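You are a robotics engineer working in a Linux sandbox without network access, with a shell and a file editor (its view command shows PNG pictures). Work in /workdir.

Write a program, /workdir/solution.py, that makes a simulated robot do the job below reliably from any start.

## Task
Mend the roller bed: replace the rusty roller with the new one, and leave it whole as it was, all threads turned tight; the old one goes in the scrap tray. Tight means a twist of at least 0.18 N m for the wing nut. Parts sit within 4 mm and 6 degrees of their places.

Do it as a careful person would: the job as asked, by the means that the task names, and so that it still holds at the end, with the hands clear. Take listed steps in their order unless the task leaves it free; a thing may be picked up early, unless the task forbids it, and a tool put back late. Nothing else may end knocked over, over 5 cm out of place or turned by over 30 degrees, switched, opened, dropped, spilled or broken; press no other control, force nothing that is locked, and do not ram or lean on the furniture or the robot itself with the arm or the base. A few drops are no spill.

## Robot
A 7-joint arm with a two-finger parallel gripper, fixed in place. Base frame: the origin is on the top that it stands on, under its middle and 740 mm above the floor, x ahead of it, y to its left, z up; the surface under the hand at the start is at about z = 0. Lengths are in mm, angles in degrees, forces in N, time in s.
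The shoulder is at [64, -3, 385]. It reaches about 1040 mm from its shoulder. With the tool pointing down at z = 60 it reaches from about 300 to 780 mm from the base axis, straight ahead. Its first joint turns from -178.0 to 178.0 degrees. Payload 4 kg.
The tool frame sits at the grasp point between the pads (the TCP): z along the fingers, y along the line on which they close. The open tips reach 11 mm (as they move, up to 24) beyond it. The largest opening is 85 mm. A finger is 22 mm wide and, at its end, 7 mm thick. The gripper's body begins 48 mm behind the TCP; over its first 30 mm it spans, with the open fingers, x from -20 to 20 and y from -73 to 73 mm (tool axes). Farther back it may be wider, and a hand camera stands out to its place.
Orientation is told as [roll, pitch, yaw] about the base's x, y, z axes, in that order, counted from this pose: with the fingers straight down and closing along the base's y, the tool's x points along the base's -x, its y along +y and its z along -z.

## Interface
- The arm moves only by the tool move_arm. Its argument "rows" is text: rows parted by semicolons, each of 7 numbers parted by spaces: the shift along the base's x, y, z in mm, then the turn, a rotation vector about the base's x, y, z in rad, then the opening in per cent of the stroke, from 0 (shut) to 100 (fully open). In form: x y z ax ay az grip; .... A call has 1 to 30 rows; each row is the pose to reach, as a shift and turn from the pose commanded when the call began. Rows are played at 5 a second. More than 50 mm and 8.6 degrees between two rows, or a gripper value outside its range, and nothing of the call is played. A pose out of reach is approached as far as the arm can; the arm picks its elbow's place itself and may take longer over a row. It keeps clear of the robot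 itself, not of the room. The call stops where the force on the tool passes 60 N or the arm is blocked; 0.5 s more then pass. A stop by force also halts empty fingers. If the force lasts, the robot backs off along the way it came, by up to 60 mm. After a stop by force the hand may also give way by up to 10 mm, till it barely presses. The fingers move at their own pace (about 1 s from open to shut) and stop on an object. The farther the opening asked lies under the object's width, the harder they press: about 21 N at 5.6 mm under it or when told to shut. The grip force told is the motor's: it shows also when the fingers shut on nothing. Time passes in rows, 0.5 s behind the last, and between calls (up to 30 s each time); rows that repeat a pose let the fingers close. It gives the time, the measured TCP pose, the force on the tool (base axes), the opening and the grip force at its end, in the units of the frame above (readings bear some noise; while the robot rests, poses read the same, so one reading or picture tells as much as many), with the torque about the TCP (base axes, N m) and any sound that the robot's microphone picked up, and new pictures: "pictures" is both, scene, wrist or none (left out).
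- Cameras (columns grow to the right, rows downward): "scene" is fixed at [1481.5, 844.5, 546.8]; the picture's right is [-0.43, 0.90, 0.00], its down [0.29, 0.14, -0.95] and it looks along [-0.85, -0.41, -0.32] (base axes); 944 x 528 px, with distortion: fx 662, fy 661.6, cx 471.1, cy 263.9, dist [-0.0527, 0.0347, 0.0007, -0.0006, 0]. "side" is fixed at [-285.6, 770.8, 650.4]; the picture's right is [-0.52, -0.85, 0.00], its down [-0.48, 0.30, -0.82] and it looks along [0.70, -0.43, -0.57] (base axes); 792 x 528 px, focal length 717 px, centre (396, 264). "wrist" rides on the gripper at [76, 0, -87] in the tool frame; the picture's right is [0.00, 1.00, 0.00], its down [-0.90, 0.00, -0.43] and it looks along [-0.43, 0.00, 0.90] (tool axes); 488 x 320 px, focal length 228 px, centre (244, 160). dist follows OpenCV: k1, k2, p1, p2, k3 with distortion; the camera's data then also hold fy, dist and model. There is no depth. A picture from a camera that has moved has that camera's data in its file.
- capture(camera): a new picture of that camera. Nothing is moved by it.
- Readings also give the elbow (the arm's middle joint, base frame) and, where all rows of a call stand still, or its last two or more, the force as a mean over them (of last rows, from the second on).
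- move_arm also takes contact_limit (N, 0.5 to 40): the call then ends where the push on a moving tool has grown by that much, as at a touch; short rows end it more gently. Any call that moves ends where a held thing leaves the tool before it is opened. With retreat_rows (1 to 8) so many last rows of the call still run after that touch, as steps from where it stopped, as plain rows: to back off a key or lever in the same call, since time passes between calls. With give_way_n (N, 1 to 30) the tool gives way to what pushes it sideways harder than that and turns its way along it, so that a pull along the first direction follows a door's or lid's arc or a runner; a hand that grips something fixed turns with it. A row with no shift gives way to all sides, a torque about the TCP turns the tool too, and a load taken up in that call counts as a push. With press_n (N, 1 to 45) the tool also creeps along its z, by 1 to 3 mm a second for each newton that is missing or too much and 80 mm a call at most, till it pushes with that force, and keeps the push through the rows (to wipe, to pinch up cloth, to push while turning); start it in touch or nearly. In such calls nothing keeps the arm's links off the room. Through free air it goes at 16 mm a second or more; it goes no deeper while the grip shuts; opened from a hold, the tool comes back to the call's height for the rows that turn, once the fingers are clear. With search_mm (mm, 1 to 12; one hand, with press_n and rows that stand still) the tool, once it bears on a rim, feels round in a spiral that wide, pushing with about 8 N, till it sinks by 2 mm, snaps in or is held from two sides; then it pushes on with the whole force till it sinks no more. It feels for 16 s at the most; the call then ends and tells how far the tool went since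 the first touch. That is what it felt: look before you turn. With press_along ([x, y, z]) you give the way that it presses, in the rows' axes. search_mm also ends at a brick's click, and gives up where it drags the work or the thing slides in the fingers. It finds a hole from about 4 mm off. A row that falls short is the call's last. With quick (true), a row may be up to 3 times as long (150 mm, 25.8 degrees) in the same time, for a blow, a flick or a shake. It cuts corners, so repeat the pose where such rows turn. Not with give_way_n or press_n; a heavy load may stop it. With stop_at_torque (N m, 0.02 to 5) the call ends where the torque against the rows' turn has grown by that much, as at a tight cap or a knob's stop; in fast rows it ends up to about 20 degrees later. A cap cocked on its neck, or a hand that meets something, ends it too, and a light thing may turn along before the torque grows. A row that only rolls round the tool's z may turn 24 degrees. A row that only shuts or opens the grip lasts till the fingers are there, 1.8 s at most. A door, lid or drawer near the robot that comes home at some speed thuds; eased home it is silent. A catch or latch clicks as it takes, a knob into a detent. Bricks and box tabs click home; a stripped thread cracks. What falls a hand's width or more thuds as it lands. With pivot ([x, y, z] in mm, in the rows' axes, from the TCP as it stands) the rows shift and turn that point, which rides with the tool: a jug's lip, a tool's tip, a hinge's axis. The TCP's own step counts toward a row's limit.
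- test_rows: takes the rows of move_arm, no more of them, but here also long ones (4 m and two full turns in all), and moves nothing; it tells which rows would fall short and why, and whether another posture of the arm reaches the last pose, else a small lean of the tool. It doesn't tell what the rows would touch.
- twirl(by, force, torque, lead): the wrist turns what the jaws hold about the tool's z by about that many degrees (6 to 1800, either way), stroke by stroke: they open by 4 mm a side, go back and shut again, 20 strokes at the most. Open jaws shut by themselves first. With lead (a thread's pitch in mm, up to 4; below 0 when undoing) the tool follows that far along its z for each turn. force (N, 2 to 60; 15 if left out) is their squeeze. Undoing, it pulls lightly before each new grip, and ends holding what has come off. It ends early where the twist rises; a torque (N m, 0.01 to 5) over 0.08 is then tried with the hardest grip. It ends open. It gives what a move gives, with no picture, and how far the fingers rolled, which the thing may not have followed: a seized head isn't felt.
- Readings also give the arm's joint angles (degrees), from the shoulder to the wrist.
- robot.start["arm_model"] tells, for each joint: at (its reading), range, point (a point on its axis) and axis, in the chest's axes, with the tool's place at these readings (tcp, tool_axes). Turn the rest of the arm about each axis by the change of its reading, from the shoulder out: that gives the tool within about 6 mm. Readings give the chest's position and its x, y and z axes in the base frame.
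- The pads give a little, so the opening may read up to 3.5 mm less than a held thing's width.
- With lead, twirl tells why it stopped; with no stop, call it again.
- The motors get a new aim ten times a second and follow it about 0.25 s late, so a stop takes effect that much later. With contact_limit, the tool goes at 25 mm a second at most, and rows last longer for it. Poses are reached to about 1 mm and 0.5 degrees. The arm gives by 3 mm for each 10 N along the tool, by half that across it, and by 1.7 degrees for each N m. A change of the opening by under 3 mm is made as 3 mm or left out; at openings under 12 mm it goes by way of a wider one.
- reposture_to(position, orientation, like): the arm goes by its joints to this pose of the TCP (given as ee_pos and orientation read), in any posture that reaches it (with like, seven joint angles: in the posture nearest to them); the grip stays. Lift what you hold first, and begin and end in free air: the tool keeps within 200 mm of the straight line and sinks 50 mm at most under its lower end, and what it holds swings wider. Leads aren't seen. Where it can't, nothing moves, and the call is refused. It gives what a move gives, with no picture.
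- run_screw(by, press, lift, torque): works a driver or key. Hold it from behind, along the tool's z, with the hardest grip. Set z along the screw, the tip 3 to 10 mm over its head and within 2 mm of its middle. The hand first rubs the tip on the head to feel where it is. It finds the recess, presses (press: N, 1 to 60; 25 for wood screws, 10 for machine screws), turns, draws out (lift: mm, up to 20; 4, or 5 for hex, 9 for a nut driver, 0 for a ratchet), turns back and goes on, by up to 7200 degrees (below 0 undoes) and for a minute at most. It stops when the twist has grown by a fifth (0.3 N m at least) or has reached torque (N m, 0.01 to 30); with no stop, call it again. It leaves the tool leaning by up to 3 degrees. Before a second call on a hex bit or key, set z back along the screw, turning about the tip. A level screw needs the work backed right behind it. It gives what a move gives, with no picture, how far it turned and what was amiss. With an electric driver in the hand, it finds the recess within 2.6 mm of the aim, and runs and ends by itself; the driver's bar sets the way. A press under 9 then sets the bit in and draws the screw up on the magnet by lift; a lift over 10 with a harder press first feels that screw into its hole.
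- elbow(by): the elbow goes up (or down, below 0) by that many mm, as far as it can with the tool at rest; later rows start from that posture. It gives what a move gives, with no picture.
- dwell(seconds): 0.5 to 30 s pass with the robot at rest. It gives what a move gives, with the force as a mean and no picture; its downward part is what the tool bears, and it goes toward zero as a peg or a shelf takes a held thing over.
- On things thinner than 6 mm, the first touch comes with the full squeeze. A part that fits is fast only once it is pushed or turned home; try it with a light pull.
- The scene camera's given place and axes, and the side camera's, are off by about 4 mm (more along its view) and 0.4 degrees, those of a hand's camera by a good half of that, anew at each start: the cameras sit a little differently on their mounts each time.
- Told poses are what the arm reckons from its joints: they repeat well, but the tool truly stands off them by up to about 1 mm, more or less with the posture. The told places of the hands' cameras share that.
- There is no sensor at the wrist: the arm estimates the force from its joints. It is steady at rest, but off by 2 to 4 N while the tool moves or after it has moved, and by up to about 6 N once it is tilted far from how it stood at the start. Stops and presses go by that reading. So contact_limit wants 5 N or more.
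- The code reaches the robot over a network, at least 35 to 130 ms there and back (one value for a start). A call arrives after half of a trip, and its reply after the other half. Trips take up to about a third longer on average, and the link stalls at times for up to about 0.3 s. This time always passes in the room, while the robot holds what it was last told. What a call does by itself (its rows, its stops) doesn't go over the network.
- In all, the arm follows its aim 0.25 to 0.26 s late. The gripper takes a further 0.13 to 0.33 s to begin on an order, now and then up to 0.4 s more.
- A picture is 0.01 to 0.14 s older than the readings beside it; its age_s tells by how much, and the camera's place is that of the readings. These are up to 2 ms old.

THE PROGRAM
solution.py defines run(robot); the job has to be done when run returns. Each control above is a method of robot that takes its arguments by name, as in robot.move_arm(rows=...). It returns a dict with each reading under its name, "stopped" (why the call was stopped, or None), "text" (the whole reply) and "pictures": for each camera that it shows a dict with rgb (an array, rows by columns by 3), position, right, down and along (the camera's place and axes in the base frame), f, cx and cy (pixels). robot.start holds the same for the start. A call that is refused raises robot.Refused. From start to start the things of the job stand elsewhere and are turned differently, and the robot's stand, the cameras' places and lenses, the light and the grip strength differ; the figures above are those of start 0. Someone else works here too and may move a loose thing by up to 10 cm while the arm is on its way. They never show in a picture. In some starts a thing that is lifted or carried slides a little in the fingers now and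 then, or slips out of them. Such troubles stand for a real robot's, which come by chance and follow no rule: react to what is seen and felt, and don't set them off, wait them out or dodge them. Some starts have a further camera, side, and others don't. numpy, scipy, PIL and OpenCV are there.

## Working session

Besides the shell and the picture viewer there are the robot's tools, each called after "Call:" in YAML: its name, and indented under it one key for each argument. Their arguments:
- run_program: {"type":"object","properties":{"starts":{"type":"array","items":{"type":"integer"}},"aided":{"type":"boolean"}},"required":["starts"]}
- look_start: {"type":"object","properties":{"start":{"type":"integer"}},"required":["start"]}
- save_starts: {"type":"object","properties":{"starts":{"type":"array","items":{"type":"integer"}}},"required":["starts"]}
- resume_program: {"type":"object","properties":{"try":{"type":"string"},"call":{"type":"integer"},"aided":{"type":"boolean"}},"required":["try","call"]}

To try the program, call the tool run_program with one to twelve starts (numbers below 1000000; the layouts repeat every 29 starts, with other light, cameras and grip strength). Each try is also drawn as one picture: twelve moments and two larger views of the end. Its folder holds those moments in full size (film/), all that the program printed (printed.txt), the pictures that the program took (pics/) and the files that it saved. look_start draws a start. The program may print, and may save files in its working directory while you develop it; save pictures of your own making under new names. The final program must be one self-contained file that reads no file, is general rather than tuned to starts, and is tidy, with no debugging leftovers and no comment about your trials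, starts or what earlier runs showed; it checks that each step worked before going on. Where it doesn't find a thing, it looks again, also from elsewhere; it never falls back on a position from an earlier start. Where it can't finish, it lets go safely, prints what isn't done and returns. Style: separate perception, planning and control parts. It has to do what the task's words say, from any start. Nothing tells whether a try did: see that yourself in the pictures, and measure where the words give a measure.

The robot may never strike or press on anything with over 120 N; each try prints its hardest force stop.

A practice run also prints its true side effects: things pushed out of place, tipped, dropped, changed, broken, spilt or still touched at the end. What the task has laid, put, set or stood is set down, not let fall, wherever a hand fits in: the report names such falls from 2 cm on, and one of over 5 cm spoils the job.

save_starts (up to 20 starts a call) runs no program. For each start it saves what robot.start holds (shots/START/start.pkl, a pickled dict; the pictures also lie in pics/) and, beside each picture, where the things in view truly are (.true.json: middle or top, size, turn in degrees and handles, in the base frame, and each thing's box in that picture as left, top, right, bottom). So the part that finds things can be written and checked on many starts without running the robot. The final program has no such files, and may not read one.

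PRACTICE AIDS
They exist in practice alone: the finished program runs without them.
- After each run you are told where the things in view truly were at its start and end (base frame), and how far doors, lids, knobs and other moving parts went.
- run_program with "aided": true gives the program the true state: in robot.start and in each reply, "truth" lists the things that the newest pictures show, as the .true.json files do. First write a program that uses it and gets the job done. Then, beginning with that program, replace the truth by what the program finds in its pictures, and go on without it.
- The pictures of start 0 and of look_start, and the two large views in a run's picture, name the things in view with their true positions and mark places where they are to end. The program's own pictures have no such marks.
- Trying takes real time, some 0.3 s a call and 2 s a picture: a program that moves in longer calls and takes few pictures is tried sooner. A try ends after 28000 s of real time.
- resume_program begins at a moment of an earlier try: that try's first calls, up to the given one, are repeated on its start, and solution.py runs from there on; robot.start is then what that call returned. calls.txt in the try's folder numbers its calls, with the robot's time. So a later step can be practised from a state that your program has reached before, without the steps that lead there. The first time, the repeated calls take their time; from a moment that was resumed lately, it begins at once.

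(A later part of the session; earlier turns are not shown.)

Call:
run_program:
  starts: [187,188,192,194,197,198]
  aided: true

```text
start 187: the program ran to its end; ended at 582 s after 303 calls; force stops 0; side effects: none; picture: runs/058_start187/film.png
truly, at the start (base frame, mm): roller middle [229.0, -342.0, 47.0], turned -45.0 degrees; roller middle [274.0, -387.0, 47.0], turned -45.0 degrees; new roller middle [147.0, -232.0, 27.0], turned -45.0 degrees; roller middle [365.0, -478.0, 47.0], turned -45.0 degrees; side guide middle [230.0, -477.0, 68.0], turned -45.0 degrees; side guide middle [364.0, -343.0, 68.0], turned -45.0 degrees; gauge bridge middle [297.0, -410.0, 97.0], turned -45.0 degrees; wing nut middle [230.0, -477.0, 123.0], turned -45.0 degrees; wing nut middle [364.0, -343.0, 123.0], turned -45.0 degrees; rusty roller middle [320.0, -433.0, 47.0], turned -45.0 degrees; bed scrap top [565.0, -712.0, 4.0], turned -13.0 degrees; leaflet middle [488.0, -144.0, 133.0], turned -30.0 degrees
truly, at the end (base frame, mm): roller middle [229.0, -342.0, 47.0], turned -45.0 degrees; roller middle [274.0, -387.0, 47.0], turned -45.0 degrees; new roller middle [147.0, -232.0, 27.0], turned -45.0 degrees; roller middle [365.0, -478.0, 47.0], turned -45.0 degrees; side guide middle [230.0, -477.0, 68.0], turned -45.0 degrees; side guide middle [640.0, -404.0, 12.0], turned 52.0 degrees; gauge bridge middle [457.0, -289.0, 15.0], turned -115.0 degrees; wing nut middle [145.0, -465.0, 11.0], turned -131.0 degrees; wing nut middle [561.0, -343.0, 11.0], turned -94.0 degrees; rusty roller middle [319.0, -432.0, 47.0], turned -45.0 degrees; bed scrap top [565.0, -712.0, 4.0], turned -13.0 degrees; leaflet middle [488.0, -144.0,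 133.0], turned -30.0 degrees; scrap tray middle [565.0, -712.0, 20.0], turned -13.0 degrees
Stopped: there is no room to stand the side guide up. Not done: f; t; f; t; f; p; t; f; t; f; t; f; t; f; t; f; t; f; p.
locate side guide #218; stand_up side guide #227; back #235; locate side guide #237; stand_up side guide #254; get_free side guide #254; back #267; locate side guide #269; stand_up side guide #278; back #298 calls 301 t 581.5

start 188: the program ran to its end; ended at 1334 s after 816 calls; force stops 0; side effects: none; picture: runs/058_start188/film.png
truly, at the start (base frame, mm): roller middle [236.0, 335.0, 47.0], turned 45.0 degrees; roller middle [281.0, 380.0, 47.0], turned 45.0 degrees; new roller middle [126.0, 253.0, 27.0], turned 45.0 degrees; roller middle [372.0, 471.0, 47.0], turned 45.0 degrees; side guide middle [371.0, 336.0, 68.0], turned 45.0 degrees; side guide middle [237.0, 470.0, 68.0], turned 45.0 degrees; gauge bridge middle [304.0, 403.0, 97.0], turned 45.0 degrees; wing nut middle [371.0, 336.0, 123.0], turned 45.0 degrees; wing nut middle [237.0, 470.0, 123.0], turned 45.0 degrees; rusty roller middle [327.0, 426.0, 47.0], turned 45.0 degrees; bed scrap top [496.0, 731.0, 4.0], turned 72.0 degrees
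truly, at the end (base frame, mm): roller middle [237.0, 336.0, 47.0], turned 45.0 degrees; roller middle [283.0, 380.0, 47.0], turned 45.0 degrees; new roller middle [126.0, 253.0, 27.0], turned 45.0 degrees; roller middle [372.0, 471.0, 47.0], turned 45.0 degrees; side guide middle [440.0, 555.0, 14.0], turned 135.0 degrees; side guide middle [169.0, 540.0, 14.0], turned 45.0 degrees; gauge bridge middle [-40.0, 331.0, 15.0], turned 120.0 degrees; wing nut middle [361.0, 250.0, 11.0], turned 138.0 degrees; wing nut middle [266.0, 682.0, 11.0], turned 107.0 degrees; rusty roller middle [328.0, 425.0, 47.0], turned 45.0 degrees; bed scrap top [496.0, 731.0, 4.0], turned 72.0 degrees; scrap tray middle [496.0, 731.0, 20.0], turned 72.0 degrees
The roller bed is mended.
locate side guide #220; back #233; locate side guide #234; locate side guide #276; locate side guide #318; back #333; locate side guide #334; back #354; locate side guide #415; locate side guide #458; get_free side guide #475; back #488; locate side guide #490; stand_up side guide #499; locate side guide #522; locate side guide #571; locate side guide #613; stand_up side guide #622; locate side guide #647; locate side guide #695; locate side guide #741; back #787 calls 790 t 1333.8

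start 192: the program ran to its end; ended at 1432 s after 807 calls; force stops 0; side effects: none; picture: runs/058_start192/film.png
truly, at the start (base frame, mm): roller middle [655.0, -188.0, 47.0], turned 135.0 degrees; roller middle [610.0, -143.0, 47.0], turned 135.0 degrees; new roller middle [737.0, -298.0, 27.0], turned 135.0 degrees; roller middle [519.0, -52.0, 47.0], turned 135.0 degrees; side guide middle [654.0, -53.0, 68.0], turned 135.0 degrees; side guide middle [520.0, -187.0, 68.0], turned 135.0 degrees; gauge bridge middle [587.0, -120.0, 97.0], turned 135.0 degrees; wing nut middle [654.0, -53.0, 123.0], turned 135.0 degrees; wing nut middle [520.0, -187.0, 123.0], turned 135.0 degrees; rusty roller middle [564.0, -97.0, 47.0], turned 135.0 degrees; bed scrap top [345.0, 140.0, 4.0], turned 117.0 degrees; scrap tray middle [345.0, 140.0, 20.0], turned 117.0 degrees
truly, at the end (base frame, mm): roller middle [655.0, -188.0, 47.0], turned 135.0 degrees; roller middle [609.0, -142.0, 47.0], turned 135.0 degrees; new roller middle [741.0, -302.0, 27.0], turned 135.0 degrees; roller middle [519.0, -52.0, 47.0], turned 135.0 degrees; side guide middle [442.0, 32.0, 14.0], turned -142.0 degrees; side guide middle [659.0, -456.0, 14.0], turned -150.0 degrees; gauge bridge middle [531.0, -320.0, 15.0], turned 38.0 degrees; wing nut middle [634.0, 32.0, 11.0], turned -136.0 degrees; wing nut middle [450.0, -191.0, 11.0], turned -165.0 degrees; rusty roller middle [564.0, -97.0, 47.0], turned 135.0 degrees; bed scrap top [345.0, 140.0, 4.0], turned 117.0 degrees; scrap tray middle [345.0, 140.0, 20.0], turned 117.0 degrees; leaflet middle [348.0, -331.0, 133.0], turned 127.0 degrees
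The roller bed is mended.
locate side guide #230; stand_up side guide #239; locate side guide #269; locate side guide #325; stand_up side guide #334; back #338; locate side guide #339; locate side guide #383; locate side guide #444; locate side guide #486; stand_up side guide #495; locate side guide #516; locate side guide #565; stand_up side guide #574; locate side guide #595; locate side guide #644; locate side guide #687; locate side guide #730; back #778 calls 781 t 1431.5

start 194: the program ran to its end; ended at 1537 s after 843 calls; force stops 0; side effects: none; picture: runs/058_start194/film.png
truly, at the start (base frame, mm): roller middle [236.0, 335.0, 47.0], turned 45.0 degrees; roller middle [281.0, 380.0, 47.0], turned 45.0 degrees; new roller middle [197.0, 253.0, 22.0], turned 54.0 degrees; roller middle [372.0, 471.0, 47.0], turned 45.0 degrees; side guide middle [371.0, 336.0, 68.0], turned 45.0 degrees; side guide middle [237.0, 470.0, 68.0], turned 45.0 degrees; gauge bridge middle [304.0, 403.0, 97.0], turned 45.0 degrees; wing nut middle [371.0, 336.0, 123.0], turned 45.0 degrees; wing nut middle [237.0, 470.0, 123.0], turned 45.0 degrees; rusty roller middle [327.0, 426.0, 47.0], turned 45.0 degrees; bed scrap top [488.0, 729.0, 4.0], turned 63.0 degrees
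truly, at the end (base frame, mm): roller middle [236.0, 335.0, 47.0], turned 45.0 degrees; roller middle [282.0, 381.0, 47.0], turned 45.0 degrees; new roller middle [197.0, 253.0, 22.0], turned 54.0 degrees; roller middle [371.0, 472.0, 47.0], turned 45.0 degrees; side guide middle [447.0, 554.0, 14.0], turned 128.0 degrees; side guide middle [200.0, 572.0, 14.0], turned 45.0 degrees; gauge bridge middle [-31.0, 346.0, 15.0], turned 98.0 degrees; wing nut middle [361.0, 251.0, 11.0], turned 147.0 degrees; wing nut middle [48.0, 434.0, 7.0], turned -154.0 degrees; rusty roller middle [328.0, 425.0, 47.0], turned 45.0 degrees; bed scrap top [488.0, 729.0, 4.0], turned 63.0 degrees; scrap tray middle [488.0, 729.0, 20.0], turned 63.0 degrees; leaflet middle [65.0, 649.0, 133.0], turned 50.0 degrees
The roller bed is mended.
locate side guide #232; locate side guide #274; get_free side guide #283; back #294; locate side guide #296; back #309; locate side guide #310; locate side guide #352; locate side guide #413; stand_up side guide #465; back #473; locate side guide #475; stand_up side guide #484; get_free side guide #484; back #499; locate side guide #501; stand_up side guide #510; locate side guide #537; locate side guide #591; locate side guide #634; locate side guide #677; locate side guide #720; locate side guide #768; back #814 calls 817 t 1536.9

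start 197: the program ran to its end; ended at 1278 s after 864 calls; force stops 0; side effects: bed guide2 was dropped, not set down; picture: runs/058_start197/film.png
truly, at the start (base frame, mm): roller middle [300.0, -201.0, 47.0], turned -45.0 degrees; roller middle [345.0, -246.0, 47.0], turned -45.0 degrees; new roller middle [304.0, -85.0, 19.0], turned 141.0 degrees; roller middle [436.0, -337.0, 47.0], turned -45.0 degrees; side guide middle [301.0, -336.0, 68.0], turned -45.0 degrees; side guide middle [435.0, -202.0, 68.0], turned -45.0 degrees; gauge bridge middle [368.0, -269.0, 97.0], turned -45.0 degrees; wing nut middle [301.0, -336.0, 123.0], turned -45.0 degrees; wing nut middle [435.0, -202.0, 123.0], turned -45.0 degrees; rusty roller middle [390.0, -291.0, 47.0], turned -45.0 degrees; bed scrap top [715.0, -489.0, 4.0], turned -70.0 degrees; leaflet middle [603.0, -63.0, 133.0], turned -47.0 degrees
truly, at the end (base frame, mm): roller middle [299.0, -200.0, 47.0], turned -45.0 degrees; roller middle [344.0, -246.0, 47.0], turned -45.0 degrees; new roller middle [304.0, -85.0, 19.0], turned 141.0 degrees; roller middle [436.0, -337.0, 47.0], turned -45.0 degrees; side guide middle [521.0, -412.0, 14.0], turned -128.0 degrees; side guide middle [504.0, -148.0, 14.0], turned -45.0 degrees; gauge bridge middle [689.0, -341.0, 15.0], turned -52.0 degrees; wing nut middle [312.0, -420.0, 11.0], turned 12.0 degrees; wing nut middle [360.0, 163.0, 11.0], turned 134.0 degrees; rusty roller middle [390.0, -291.0, 47.0], turned -45.0 degrees; bed scrap top [715.0, -489.0, 4.0], turned -70.0 degrees; scrap tray middle [715.0, -489.0, 20.0], turned -70.0 degrees; leaflet middle [603.0, -63.0, 133.0], turned -47.0 degrees
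The roller bed is mended.
locate side guide #253; back #336; locate side guide #379; locate side guide #422; stand_up side guide #431; locate side guide #455; locate side guide #523; back #543; locate side guide #585; locate side guide #628; locate side guide #675; locate side guide #722; locate side guide #777; back #835 calls 838 t 1277.7

start 198: the program ran to its end; ended at 568 s after 277 calls; force stops 0; side effects: none; picture: runs/058_start198/film.png
truly, at the start (base frame, mm): roller middle [454.0, 20.0, 47.0], turned 0.0 degrees; roller middle [518.0, 20.0, 47.0], turned 0.0 degrees; new roller middle [375.0, -11.0, 19.0], turned -11.0 degrees; roller middle [646.0, 20.0, 47.0], turned 0.0 degrees; side guide middle [550.0, -75.0, 68.0], turned 0.0 degrees; side guide middle [550.0, 115.0, 68.0], turned 0.0 degrees; gauge bridge middle [550.0, 20.0, 97.0], turned 0.0 degrees; wing nut middle [550.0, -75.0, 123.0], turned 0.0 degrees; wing nut middle [550.0, 115.0, 123.0], turned 0.0 degrees; rusty roller middle [582.0, 20.0, 47.0], turned 0.0 degrees; bed scrap top [932.0, 18.0, 4.0], turned -7.0 degrees; leaflet middle [607.0, 304.0, 133.0], turned -3.0 degrees
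truly, at the end (base frame, mm): roller middle [454.0, 20.0, 47.0], turned 0.0 degrees; roller middle [518.0, 20.0, 47.0], turned 0.0 degrees; new roller middle [375.0, -11.0, 19.0], turned -11.0 degrees; roller middle [646.0, 20.0, 47.0], turned 0.0 degrees; side guide middle [550.0, -75.0, 68.0], turned 0.0 degrees; side guide middle [437.0, 201.0, 17.0], turned -6.0 degrees; gauge bridge middle [223.0, -37.0, 15.0], turned 30.0 degrees; wing nut middle [494.0, -134.0, 11.0], turned 101.0 degrees; wing nut middle [491.0, 174.0, 20.0], turned -109.0 degrees; rusty roller middle [582.0, 20.0, 47.0], turned 0.0 degrees; bed scrap top [932.0, 18.0, 4.0], turned -7.0 degrees; leaflet middle [607.0, 304.0, 133.0], turned -3.0 degrees
Stopped: the hand cannot get at the side guide. Not done: f; t; f; t; f; p; t; f; t; f; t; f; t; f; t; f; t; f; p.
locate side guide #236; stand_up side guide #254; back #258; locate side guide #259; stand_up side guide #272; get_free side guide #272; back #272 calls 275 t 567.7
```

```bash
cd /workdir && ls && wc -l src/*.py
```

```text
base.py
build.sh
dev.py
dev_break.py
dev_data.py
dev_drop.py
dev_flip.py
dev_front.py
dev_survey.py
dev_topple.py
dev_toss.py
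drop.sh
e1.py
e2.py
e3.py
ed.py
flip.sh
lib.py
logs.py
mont.py
pics
runs
shots
solution.py
src
src_v1
src_v2
src_v3
src_v4
src_v5
src_v6
start0
t1.py
t10.py
t11.py
t12.py
t13.py
t14.py
t15.py
t16.py
t17.py
t18.py
t19.py
t2.py
t20.py
t21.py
t22.py
t23.py
t24.py
t25.py
t26.py
t27.py
t28.py
t29.py
t3.py
t30.py
t31.py
t32.py
t33.py
t34.py
t35.py
t36.py
t37.py
t38.py
t39.py
t4.py
t40.py
t41.py
t42.py
t43.py
t43b.py
t44.py
t45.py
t46.py
t47.py
t48.py
t49.py
t5.py
t50.py
t51.py
t52.py
t53.py
t54.py
t55.py
t56.py
t57.py
t6.py
t7.py
t8.py
t9.py
topple.sh
toss.sh
unused.py
util.py
v
worlds.py
wp.py
   191 src/00_head.py
   306 src/05_shapes.py
   114 src/10_view.py
   104 src/11_fit.py
   222 src/12_find.py
   604 src/20_plan.py
   138 src/30_control.py
   313 src/40_hand.py
   162 src/45_nuts.py
   242 src/50_job.py
  2396 total
```

```bash
cd /workdir && cat src/50_job.py
```

```text
# ======================================================================================
# The job
# ======================================================================================

class Job:
    """Takes stock and does the steps in their order."""

    def __init__(self, robot):
        self.arm, self.world = Arm(robot), World()
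        self.worker = Worker(self.arm, self.world)
        self.nuts, self.guides = [], []
        self.bridge = self.rusty = self.new = self.tray = None

    # ---- taking stock ----

    def overview(self, point, angle):
        """A view from high over a point, or None if the arm cannot get there."""
        arm = self.arm
        outward = unit((point - SHOULDER) * (1, 1, 0))
        radius = np.clip(np.linalg.norm((point - SHOULDER)[:2]), 330, 630)
        tool = hand_down(SHOULDER + radius * outward, bearing(point) + angle).at_height(HIGH_UP)
        if not arm.rise_to(HIGH_UP):
            return None
        if not arm.follow(arc(arm.aim, tool, 45)):
            try:
                arm.reposture(tool)
            except Blocked:
                return None
        arm.settle()
        return arm.look()

    def first_sight_of_bed(self):
        arm = self.arm
        views = [View(picture) for picture in arm.robot.start["pictures"].values()]
        for _ in range(2):
            places = [pose.p for pose in spot_bed(views)[:3]]
            places += [SHOULDER + turn("z", swing) @ (arm.aim.p - SHOULDER) for swing in (0, -25, 25)]
            for place in places:
                view = self.overview(place, 0)
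                bed = view and find_bed(view)
                if bed:
                    return bed
            views = arm.fixed_views()
        raise Trouble("the roller bed is nowhere to be seen")

    def find_around_bed(self, views, kind, needed):
        """A thing that stands around the bed; if it is needed and not in the views, look from other places."""
        bed, known = self.world.bed, self.world.boxes()

        def seek(some, centre, radius, least=SURE):
            return search([view.behind(known) for view in some], kind, centre, radius, least)

        pose = seek(views, bed.p, 560 if kind is TRAY else 460)
        if needed:
            for x, (y, angle) in itertools.product((330, -330), ((120, 90), (-80, -90))):
                view = None if pose else self.overview(bed((x, y, 0)), angle)
                if view:
                    views.append(view)
                    pose = seek(views[::-1], bed((x, y, 0)), 330)
            pose = pose or seek(views, bed.p, 560, FAINT)
            if pose is None:
                raise Trouble(f"the {kind.name} is nowhere to be seen")
        return pose and Thing(kind, pose)

    def survey(self):
        """Find the bed and all around it, and plan where the parts that come off will wait."""
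        arm, world = self.arm, self.world
        arm.set_opening(Arm.STROKE)
        arm.rise_to(HIGH_UP)
        arm.unwind()
        bed = self.first_sight_of_bed()
        views = [view for view in (self.overview(bed.p, angle) for angle in (-95, 0, 95)) if view]
        bed, arm.mount = calibrate(views, bed)
        self.take_stock(views, bed)
        for nut, angle in zip(self.nuts, (70, -70)):
            self.worker.travel(hand_down(nut.pose.p + (0, 0, 60), bearing(nut.pose.p) + angle))
            views.append(arm.look())
        bed, arm.mount = calibrate(views, bed)
        self.take_stock(views, bed)
        self.look_over_tray(views)
        world.bench = Bench(views, bed)
        plan_waiting(world, self.guides + [self.bridge], self.nuts)

    def look_over_tray(self, views):
        """From the side the tray shows only its far rims, and those may be hidden; from above it shows both ends."""
        tray, known = self.tray, self.world.boxes(self.tray)
        above = self.worker.look_from(tray.pose.p, 290, tray.pose.yaw + 90, tray)
        if above:
            tray.pose = search([above] + [view.behind(known) for view in views], TRAY, tray.pose.p, 150) or tray.pose

    def take_stock(self, views, bed):
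        def part(kind, x, y, yaw, z):
            seat = bed @ Pose.flat(x, y, yaw, z)
            return Thing(kind, seat, seat)

        world, slot = self.world, find_rusty_slot(views, bed)
        self.nuts = [part(NUT, 0, y, 0, BRIDGE_TOP) for y in (-RAIL_Y, RAIL_Y)]
        self.guides = [part(GUIDE, 0, y, 0, RAIL_TOP) for y in (-RAIL_Y, RAIL_Y)]
        self.bridge, self.rusty = part(BRIDGE, 0, 0, 90, GUIDE_TOP), part(RUSTY_ROLLER, slot, 0, 90, SLOT_Z)
        world.bed, world.things = bed, self.nuts + self.guides + [self.bridge, self.rusty]
        world.fixed = STAND_BOXES + moved(FRAME_BOXES, bed)
        world.fixed += [box for x in SLOTS_X if x != slot for box in part(NEW_ROLLER, x, 0, 90, SLOT_Z).boxes]
        found = {}
        for kind in (LEAFLET, TRAY, NEW_ROLLER, REST):
            found[kind] = self.find_around_bed(views, kind, needed=kind in (TRAY, NEW_ROLLER))
            world.things += [found[kind]] if found[kind] else []
        self.tray, self.new = found[TRAY], found[NEW_ROLLER]
        self.new.seat = self.rusty.seat
        if found[LEAFLET]:      # the guide beside it goes first, which leaves the bed's open side to the hand
            self.guides.sort(key=lambda guide: guide.seat.distance(found[LEAFLET].pose))
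        if not found[REST] and self.new.pose.p[2] > ROLLER_RADIUS + 4:
            world.things.append(Thing(REST, self.new.pose.at_height(0)))

    # ---- the steps ----

    def persist(self, thing, step):
        """Do a step till it has worked. After a setback, first find the thing again and stand it up."""
        worker, setback = self.worker, None
        for _ in range(14):
            try:
                if worker.held:
                    worker.park()
                worker.mend_posture()
                if thing.lost and not (thing.kind is NUT and NutTurner(worker, thing).felt_on_stud()):
                    worker.locate(thing)
                if thing.kind.upright:
                    worker.stand_up(thing)
                else:
                    step(thing)
                    return
            except Setback as latest:
                setback = latest
                worker.back_off()
        raise Trouble(setback or f"the {thing.kind.name} does not stand up")

    def setting_cost(self, thing, goal):
        return lambda hold: plan_setting(self.world, thing, hold, goal)[0] if goal else 0.0

    def remove(self, thing):
        if thing.parking and thing.pose.near(thing.parking, 20, 45 if thing.kind is NUT else 5):
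            return
        if thing.kind is NUT and on_stud(thing):
            NutTurner(self.worker, thing).undo()
        else:
            self.worker.take(thing, self.setting_cost(thing, thing.parking))
        self.worker.park()

    def in_tray(self, pose):
        ends = self.tray.pose.local(pose(grid((-ROLLER_BODY / 2, ROLLER_BODY / 2), [0], [0])))
        return bool(np.all(np.abs(ends) < np.multiply(TRAY_SIZE, (0.5, 0.5, 0.9))))

    def scrap(self, roller):
        if not self.in_tray(roller.pose):
            self.worker.take(roller, lambda hold: plan_scrapping(self.world, roller, hold, self.tray)[0])
            self.lay_in_tray(roller)
            roller.pose = self.worker.see_again(roller)
            if not self.in_tray(roller.pose):
                raise Lost(roller)

    def lay_in_tray(self, roller):
        arm, worker, tray = self.arm, self.worker, self.tray
        for _ in range(4):
            _, pose = plan_scrapping(self.world, roller, worker.hold, tray)
            if pose is None:
                break
            worker.travel((pose @ worker.hold.inverse()).raised(HOVER))
            seen = worker.confirm(tray, tray.pose, 30, 20)
            if seen and seen.near(tray.pose, 4, 2):
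                worker.inspect()
                tool = pose @ worker.hold.inverse()
                worker.feel(tool, worker.TOUCH)
                if arm.pose.p[2] > tool.p[2] + 2:
                    worker.feel(tool, worker.TOUCH)
                worker.inspect()
                if worker.held_pose.near(level(roller.kind, pose), 7, 5):
                    worker.let_go(spare=8)
                    roller.pose = level(roller.kind, pose).at_height(TRAY_FLOOR + ROLLER_RADIUS)
                    return
                worker.feel(tool.raised(HOVER), worker.PULL)
            if seen:
                tray.pose = seen
            else:
                worker.locate(tray)
        raise Setback("the rusty roller could not be laid in the tray")

    def fit(self, thing):
        worker = self.worker
        if not thing.seated:
            worker.take(thing, self.setting_cost(thing, thing.seat))
            worker.insert()
            if not worker.in_seat(thing, worker.see_again(thing)):
                raise Lost(thing)
        thing.pose, thing.parking = thing.seat, None

    def fasten(self, nut):
        turner = NutTurner(self.worker, nut)
        turner.put_on()
        turner.tighten()
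        nut.parking = None

    def steps(self):
        """What is to be done, in order: (in words, thing, step)."""
        return ([("take off a wing nut", nut, self.remove) for nut in self.nuts]
                + [("take off the bridge", self.bridge, self.remove)]
                + [("take off a side guide", guide, self.remove) for guide in self.guides]
                + [("lay the rusty roller in the scrap tray", self.rusty, self.scrap),
                   ("fit the new roller", self.new, self.fit)]
                + [("put back a side guide", guide, self.fit) for guide in self.guides]
                + [("put back the bridge", self.bridge, self.fit)]
                + [("turn a wing nut on and tight", nut, self.fasten) for nut in self.nuts])

    def withdraw(self):
        """Set down what is held, open the fingers and take the hand up and clear."""
        arm, worker = self.arm, self.worker
        try:
            if worker.held:
                worker.park()
        except Trouble:
            arm.feel(arm.aim.at_height(NUT.grip[2]), worker.TOUCH)
        worker.held = None
        worker.back_off()
        arm.rise_to(260)

    def run(self):
        to_do = [("find the things and mend the bed",)]
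        try:
            self.survey()
            to_do = self.steps()
            while to_do:
                self.persist(*to_do[0][1:])
                to_do.pop(0)
        except Trouble as trouble:
            print(f"Stopped: {trouble}. Not done: " + "; ".join(step[0] for step in to_do) + ".")
        else:
            print("The roller bed is mended.")
        self.withdraw()


def run(robot):
    Job(robot).run()
```

```bash
cd /workdir && cat src/40_hand.py
```

```text
# ======================================================================================
# Skills: looking, taking and putting
# ======================================================================================

class Worker:
    """Handles things with the arm, checks each step and keeps the world up to date."""

    TOUCH, PUSH, PULL = 8.0, 12.0, 25.0
    NUDGES = [(0, 0, 0), (0, 0, 0), (0.9, 0, 0), (-0.9, 0, 0), (0, 0.9, 0), (0, -0.9, 0), (0, 0, 0.5), (0, 0, -0.5),
              (1.8, 0, 0), (-1.8, 0, 0), (0, 1.8, 0), (0, -1.8, 0)]

    def __init__(self, arm, world):
        self.arm, self.world = arm, world
        self.held = self.hold = self.held_width = None

    # ---- moving ----

    @property
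    def held_pose(self):
        return level(self.held.kind, self.arm.pose @ self.hold)

    def riding(self):
        return hand_boxes(self.arm.width) + (moved(self.held.kind.boxes, self.hold) if self.held else [])

    def take_hold(self, thing, hold):
        """Note that the fingers have shut on a thing, which lies at `hold` in the tool's frame."""
        self.held, self.hold, self.held_width = thing, hold, min(thing.kind.width, self.arm.width)

    def release(self):
        """Note that the held thing is out of the hand, and lies on the bench under it."""
        thing, pose = self.held, self.held_pose
        thing.pose, self.held = Pose.flat(*pose.p[:2], pose.yaw, thing.kind.lying_z), None
        return thing

    def check_hold(self):
        if self.held and self.arm.width < max(self.held_width - 5, 1.5):
            raise Lost(self.release())

    def travel(self, target):
        for leg in plan_route(self.world, self.held, self.arm.aim, target, self.riding()):
            arrived = self.arm.follow(leg)
            self.check_hold()
            if not arrived:
                raise Blocked("the hand did not get through")
            self.arm.settle()
            if may_flip_wrist(self.arm.aim) and may_flip_wrist(target):
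                self.arm.raise_elbow(12)
            elif leans(self.arm.aim):
                self.arm.raise_elbow(35)

    def mend_posture(self):
        """Undo a flip of the wrist, high over all things."""
        arm = self.arm
        if arm.wrist_flipped:
            arm.move(arm.aim.turned("z", arm.joints[6] - np.clip(arm.joints[6], -145, 145)))
            self.travel(within_reach(straightened(arm.aim).at_height(HIGH_UP)))
        if arm.wrist_flipped:
            arm.raise_elbow(35)
            arm.reposture(arm.pose)

    def feel(self, target, force):
        arrived = self.arm.feel(target, force)
        self.check_hold()
        return arrived

    def back_off(self):
        """Draw the hand back from what it is at; if it is not carrying anything, it opens first."""
        arm = self.arm
        if not self.held and arm.opening == 0:
            arm.set_opening(min(arm.width + 12, Arm.STROKE))
        arm.feel(within_reach(arm.aim.raised(HOVER) if self.held else arm.aim.backed(HOVER)), self.PULL)

    # ---- looking ----

    def look_for(self, thing):
        """A view that heeds what all else that is known hides."""
        view = self.arm.look().behind(self.world.boxes(thing, self.held))
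        self.check_hold()
        return view.behind(moved(self.held.kind.boxes, self.held_pose), wholly=True) if self.held else view

    def look_from(self, point, distance, heading, thing):
        """A view of a point from about this distance, or None if the hand cannot get there."""
        tool = plan_look(point, distance, heading, self.riding(), self.world.obstacles(self.held))
        if tool is None:
            return None
        try:
            self.travel(tool)
        except Blocked:
            self.mend_posture()
            return None
        return self.look_for(thing)

    def locate(self, thing):
        """Find a thing that is not where it was: from above that place, from higher up, then from all around."""
        kind, last, others = thing.kind.upright or thing.kind, thing.pose, Solids(self.world.boxes(thing))
        first, close, spread = (190, 110, 20) if kind is NUT else (280, 190, 60)
        looks = [(last.p * (1, 1, 0), first, 170), (last.p * (1, 1, 0), 330, 300)]
        looks += [(self.world.bed(offset), first + 30, 220) for offset in grid((0, -260, 260), (-130, 190), [0])]
        if not self.held:
            self.arm.set_opening(Arm.STROKE)
        best = Sighting(FAINT, None, None)
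        for point, distance, radius in looks:
            view = self.look_from(point, distance, last.yaw + 90, thing)
            seen = view and search_fallen([view], kind, point, radius, others)
            if seen and seen.quality > FAINT:
                views = [self.look_from(seen.pose.p, close, seen.pose.yaw + angle, thing) for angle in (90, 30)]
                seen = search_fallen([other for other in views if other] + [view], kind, seen.pose.p, spread, others)
                best = seen if seen and seen.quality > best.quality else best
            if best.quality > SURE:
                break
        if best.pose is None:
            raise Trouble(f"the {kind.name} is nowhere to be seen")
        turned = best.kind.symmetric and abs(wrap(best.pose.yaw - last.yaw)) > 90
        thing.kind, thing.pose, thing.lost = best.kind, level(best.kind, best.pose.turned("z", 180 * turned)), False
        if thing.seat and self.in_seat(thing, thing.pose):
            thing.pose = thing.seat

    @staticmethod
    def in_seat(thing, pose):
        pose = level(thing.kind, pose.turned("z", 180 * (abs(wrap(pose.yaw - thing.seat.yaw)) > 90)))
        return pose.near(thing.seat, 5 if thing.kind.round else 3.5, 4)

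    def confirm(self, thing, pose, distance, angle):
        """The exact pose of a thing that lies nearly as expected, or None.

        If a search has found it just where a close look had missed it, that look is a poor one, as in glare.
        """
        seen = recheck([self.look_for(thing)], thing.kind, pose)
        if seen and seen.near(pose, distance, angle):
            return seen
        found_again, thing.missed_at = thing.missed_at and thing.pose.near(thing.missed_at, 4, 4), thing.pose
        return pose if found_again else None

    def inspect(self):
        """See how the held thing lies in the fingers. False if that is not clear; a Setback if it has tilted far."""
        kind, view = self.held.kind, self.arm.look()
        self.check_hold()
        hold = None if kind.upright else find_in_hand(view, self.arm.pose, kind, self.hold)
        before, self.hold = self.hold, hold or self.hold
        if not kind.small and before.angle(self.hold) > 14:
            raise Setback(f"the {kind.name} has tilted in the fingers")
        return hold is not None

    # ---- taking ----

    def still_there(self, thing, grip, distance):
        """Look at a thing that is about to be taken, and correct the grip if it lies nearly as expected."""
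        if thing.seated:
            return True
        seen = self.confirm(thing, grip.pose, distance, 30 if thing.kind.small else 6)
        if seen:
            grip.pose, thing.pose = seen, level(thing.kind, seen)
        return seen is not None

    def close_on(self, thing, grip):
        """Bring the hand to a grip, making sure that the thing is there, and shut the fingers; returns their width."""
        arm = self.arm
        arm.set_opening(grip.opening)
        self.travel(grip.tool.backed(HOVER))
        if not self.still_there(thing, grip, 7):
            raise Lost(thing)
        thing.tried += (grip.tool,)
        arm.move(grip.tool.backed(HOVER - 10))
        arm.feel(grip.tool, self.PUSH)
        if arm.pose.distance(grip.tool) > 3.5 or not self.still_there(thing, grip, 4):
            raise Lost(thing)
        return arm.set_opening(0)

    def get_free(self, thing):
        """Carry or draw a thing that lies awkwardly into the open, if there is a way; it is then to be found anew."""
        arm, grip = self.arm, plan_any_grip(self.world, thing)
        end = grip and plan_freeing(self.world, thing, grip)
        if end is None:
            return
        if self.close_on(thing, grip) > 2:
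            self.take_hold(thing, arm.pose.inverse() @ grip.pose)
            if not can_lift(thing, grip):
                self.feel(arm.aim.raised(3), self.PULL)
                self.feel(end.raised(3), self.PULL)
            elif self.feel(arm.aim.raised(HOVER), self.PULL):
                self.travel(end.raised(HOVER))
            self.touch_down(arm.aim.at_height(end.p[2]))
            self.release()
        raise Lost(thing)

    def take(self, thing, onward):
        """Grip a thing and lift it clear. `onward(hold)` is the cost of what is to follow."""
        grip = plan_grip(self.world, thing, onward)
        eludes = propped(thing.kind, thing.pose) and len(thing.tried) % 2
        if grip is None or eludes or under_stand(thing.kind, thing.pose):
            self.get_free(thing)
        if grip is None:
            raise Trouble(f"the hand cannot get at the {thing.kind.name}")
        if not -3 < self.close_on(thing, grip) - thing.kind.width < 1.8:
            raise Lost(thing)
        self.take_hold(thing, self.arm.pose.inverse() @ grip.pose)
        self.inspect()
        self.lift()
        thing.tried, thing.missed_at = (), None

    def lift(self):
        thing, start = self.held, self.arm.aim
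        height, thing.pose = free_height(self.world, thing, thing.pose), copy.copy(thing.pose)
        for x, y, _ in self.NUDGES:
            if self.feel(start.shifted((x, y, height)), self.PULL):
                if not self.inspect():
                    self.feel(within_reach(self.arm.aim.raised(15)), self.PULL)
                return
            self.arm.move(self.arm.aim.raised(-2))
        self.arm.feel(start, self.TOUCH)
        self.held = None
        raise Lost(thing)

    # ---- putting ----

    def let_go(self, spare=10.0):
        """Open the fingers a little and draw the hand back; returns the pose in which the thing was left."""
        pose, thing = self.held_pose, self.release()
        self.arm.set_opening(thing.kind.width + spare)
        self.arm.move(within_reach(self.arm.aim.backed(HOVER)))
        return pose

    def hover_over(self, goal, height):
        """Bring the held thing over a goal; returns the pose, alike to the goal, that it is to take, or None."""
        _, pose = plan_setting(self.world, self.held, self.hold, goal)
        if pose:
            self.travel((pose @ self.hold.inverse()).raised(height))
        return pose

    def touch_down(self, tool):
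        """Lower the hand to about a pose, till it meets something."""
        for _ in range(3):
            if self.feel(tool.raised(-4), self.TOUCH) or self.arm.pose.p[2] < tool.p[2] + 1.5:
                return

    def park(self):
        """Set the held thing down on a free place of the bench."""
        thing = self.held
        if thing.parking and Solids(thing.kind.boxes).gap(thing.parking, Solids(self.world.boxes(thing))) < 4:
            thing.parking = None
        for _ in range(4):
            thing.parking = thing.parking or plan_parking(self.world, thing, self.held_pose, [(0, self.hold)])[1]
            if thing.parking is None:
                break
            pose = self.hover_over(thing.parking, HOVER)
            if pose:
                self.inspect()
                tool = pose @ self.hold.inverse()
                self.arm.move(tool.raised(HOVER - 5))
                self.touch_down(tool)
                self.inspect()
                if self.held_pose.p[2] < pose.p[2] + (12 if thing.kind.small else 5):
                    self.let_go()
                    return
                self.feel(tool.raised(HOVER), self.PULL)
                self.world.blocked += moved(thing.kind.boxes, thing.parking)
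            thing.parking = None
        raise Trouble(f"the {thing.kind.name} could not be set down")

    def stand_up(self, thing):
        """Take a part that lies on its side, lean the hand and let the part tip onto its foot."""
        arm, kind = self.arm, thing.kind
        self.take(thing, lambda hold: tipping_cost(kind, hold))
        if tipping_cost(kind, self.hold) == np.inf:
            thing.parking = None
            self.park()
            return
        plan = plan_tipping(self.world, thing, self.hold)
        if plan is None:
            raise Trouble(f"there is no room to stand the {kind.name} up")
        place, tool = plan
        self.travel(tool.raised(HOVER))
        if kind.small:
            self.feel(tool, self.TOUCH)
        else:
            self.touch_down(tool)
        self.release()
        thing.kind, thing.pose = kind.upright, place
        arm.set_opening(kind.width + 7)
        arm.feel(drawn_back(arm.aim).raised(2), self.PULL)
        arm.feel(within_reach(arm.aim.raised(HOVER)), self.PULL)
        self.locate(thing)

    def insert(self):
        """Lower the held part into its seat on the bed and let it go there."""
        thing = self.held
        height = above = free_height(self.world, thing, thing.seat)
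        pose = self.hover_over(thing.seat, height + 3)
        if pose is None:
            raise Setback(f"the {thing.kind.name} cannot be fitted as it is held")
        for x, y, yaw in self.NUDGES:
            self.inspect()
            tool = (pose @ Pose.flat(x, y, yaw)) @ self.hold.inverse()
            self.feel(tool.raised(above), self.PULL)
            self.feel(tool.raised(-4), self.PUSH)
            self.inspect()
            above = self.held_pose.p[2] - pose.p[2]
            if above < 2.5:
                thing.pose = self.let_go()
                return
            above += 4
            self.feel(self.arm.aim.raised(4), self.PULL)
        self.feel((pose @ self.hold.inverse()).raised(height - HOVER), self.PULL)
        raise Setback(f"the {thing.kind.name} does not go into its seat")

    def see_again(self, thing):
        """Where a thing that has just been let go is seen to lie."""
        pose, quality = fit_edges([self.arm.look()], thing.kind.outline, thing.pose, (4, 4, 4, 0, 2, 2))
        if quality < 0.55:
            raise Lost(thing)
        return pose
```

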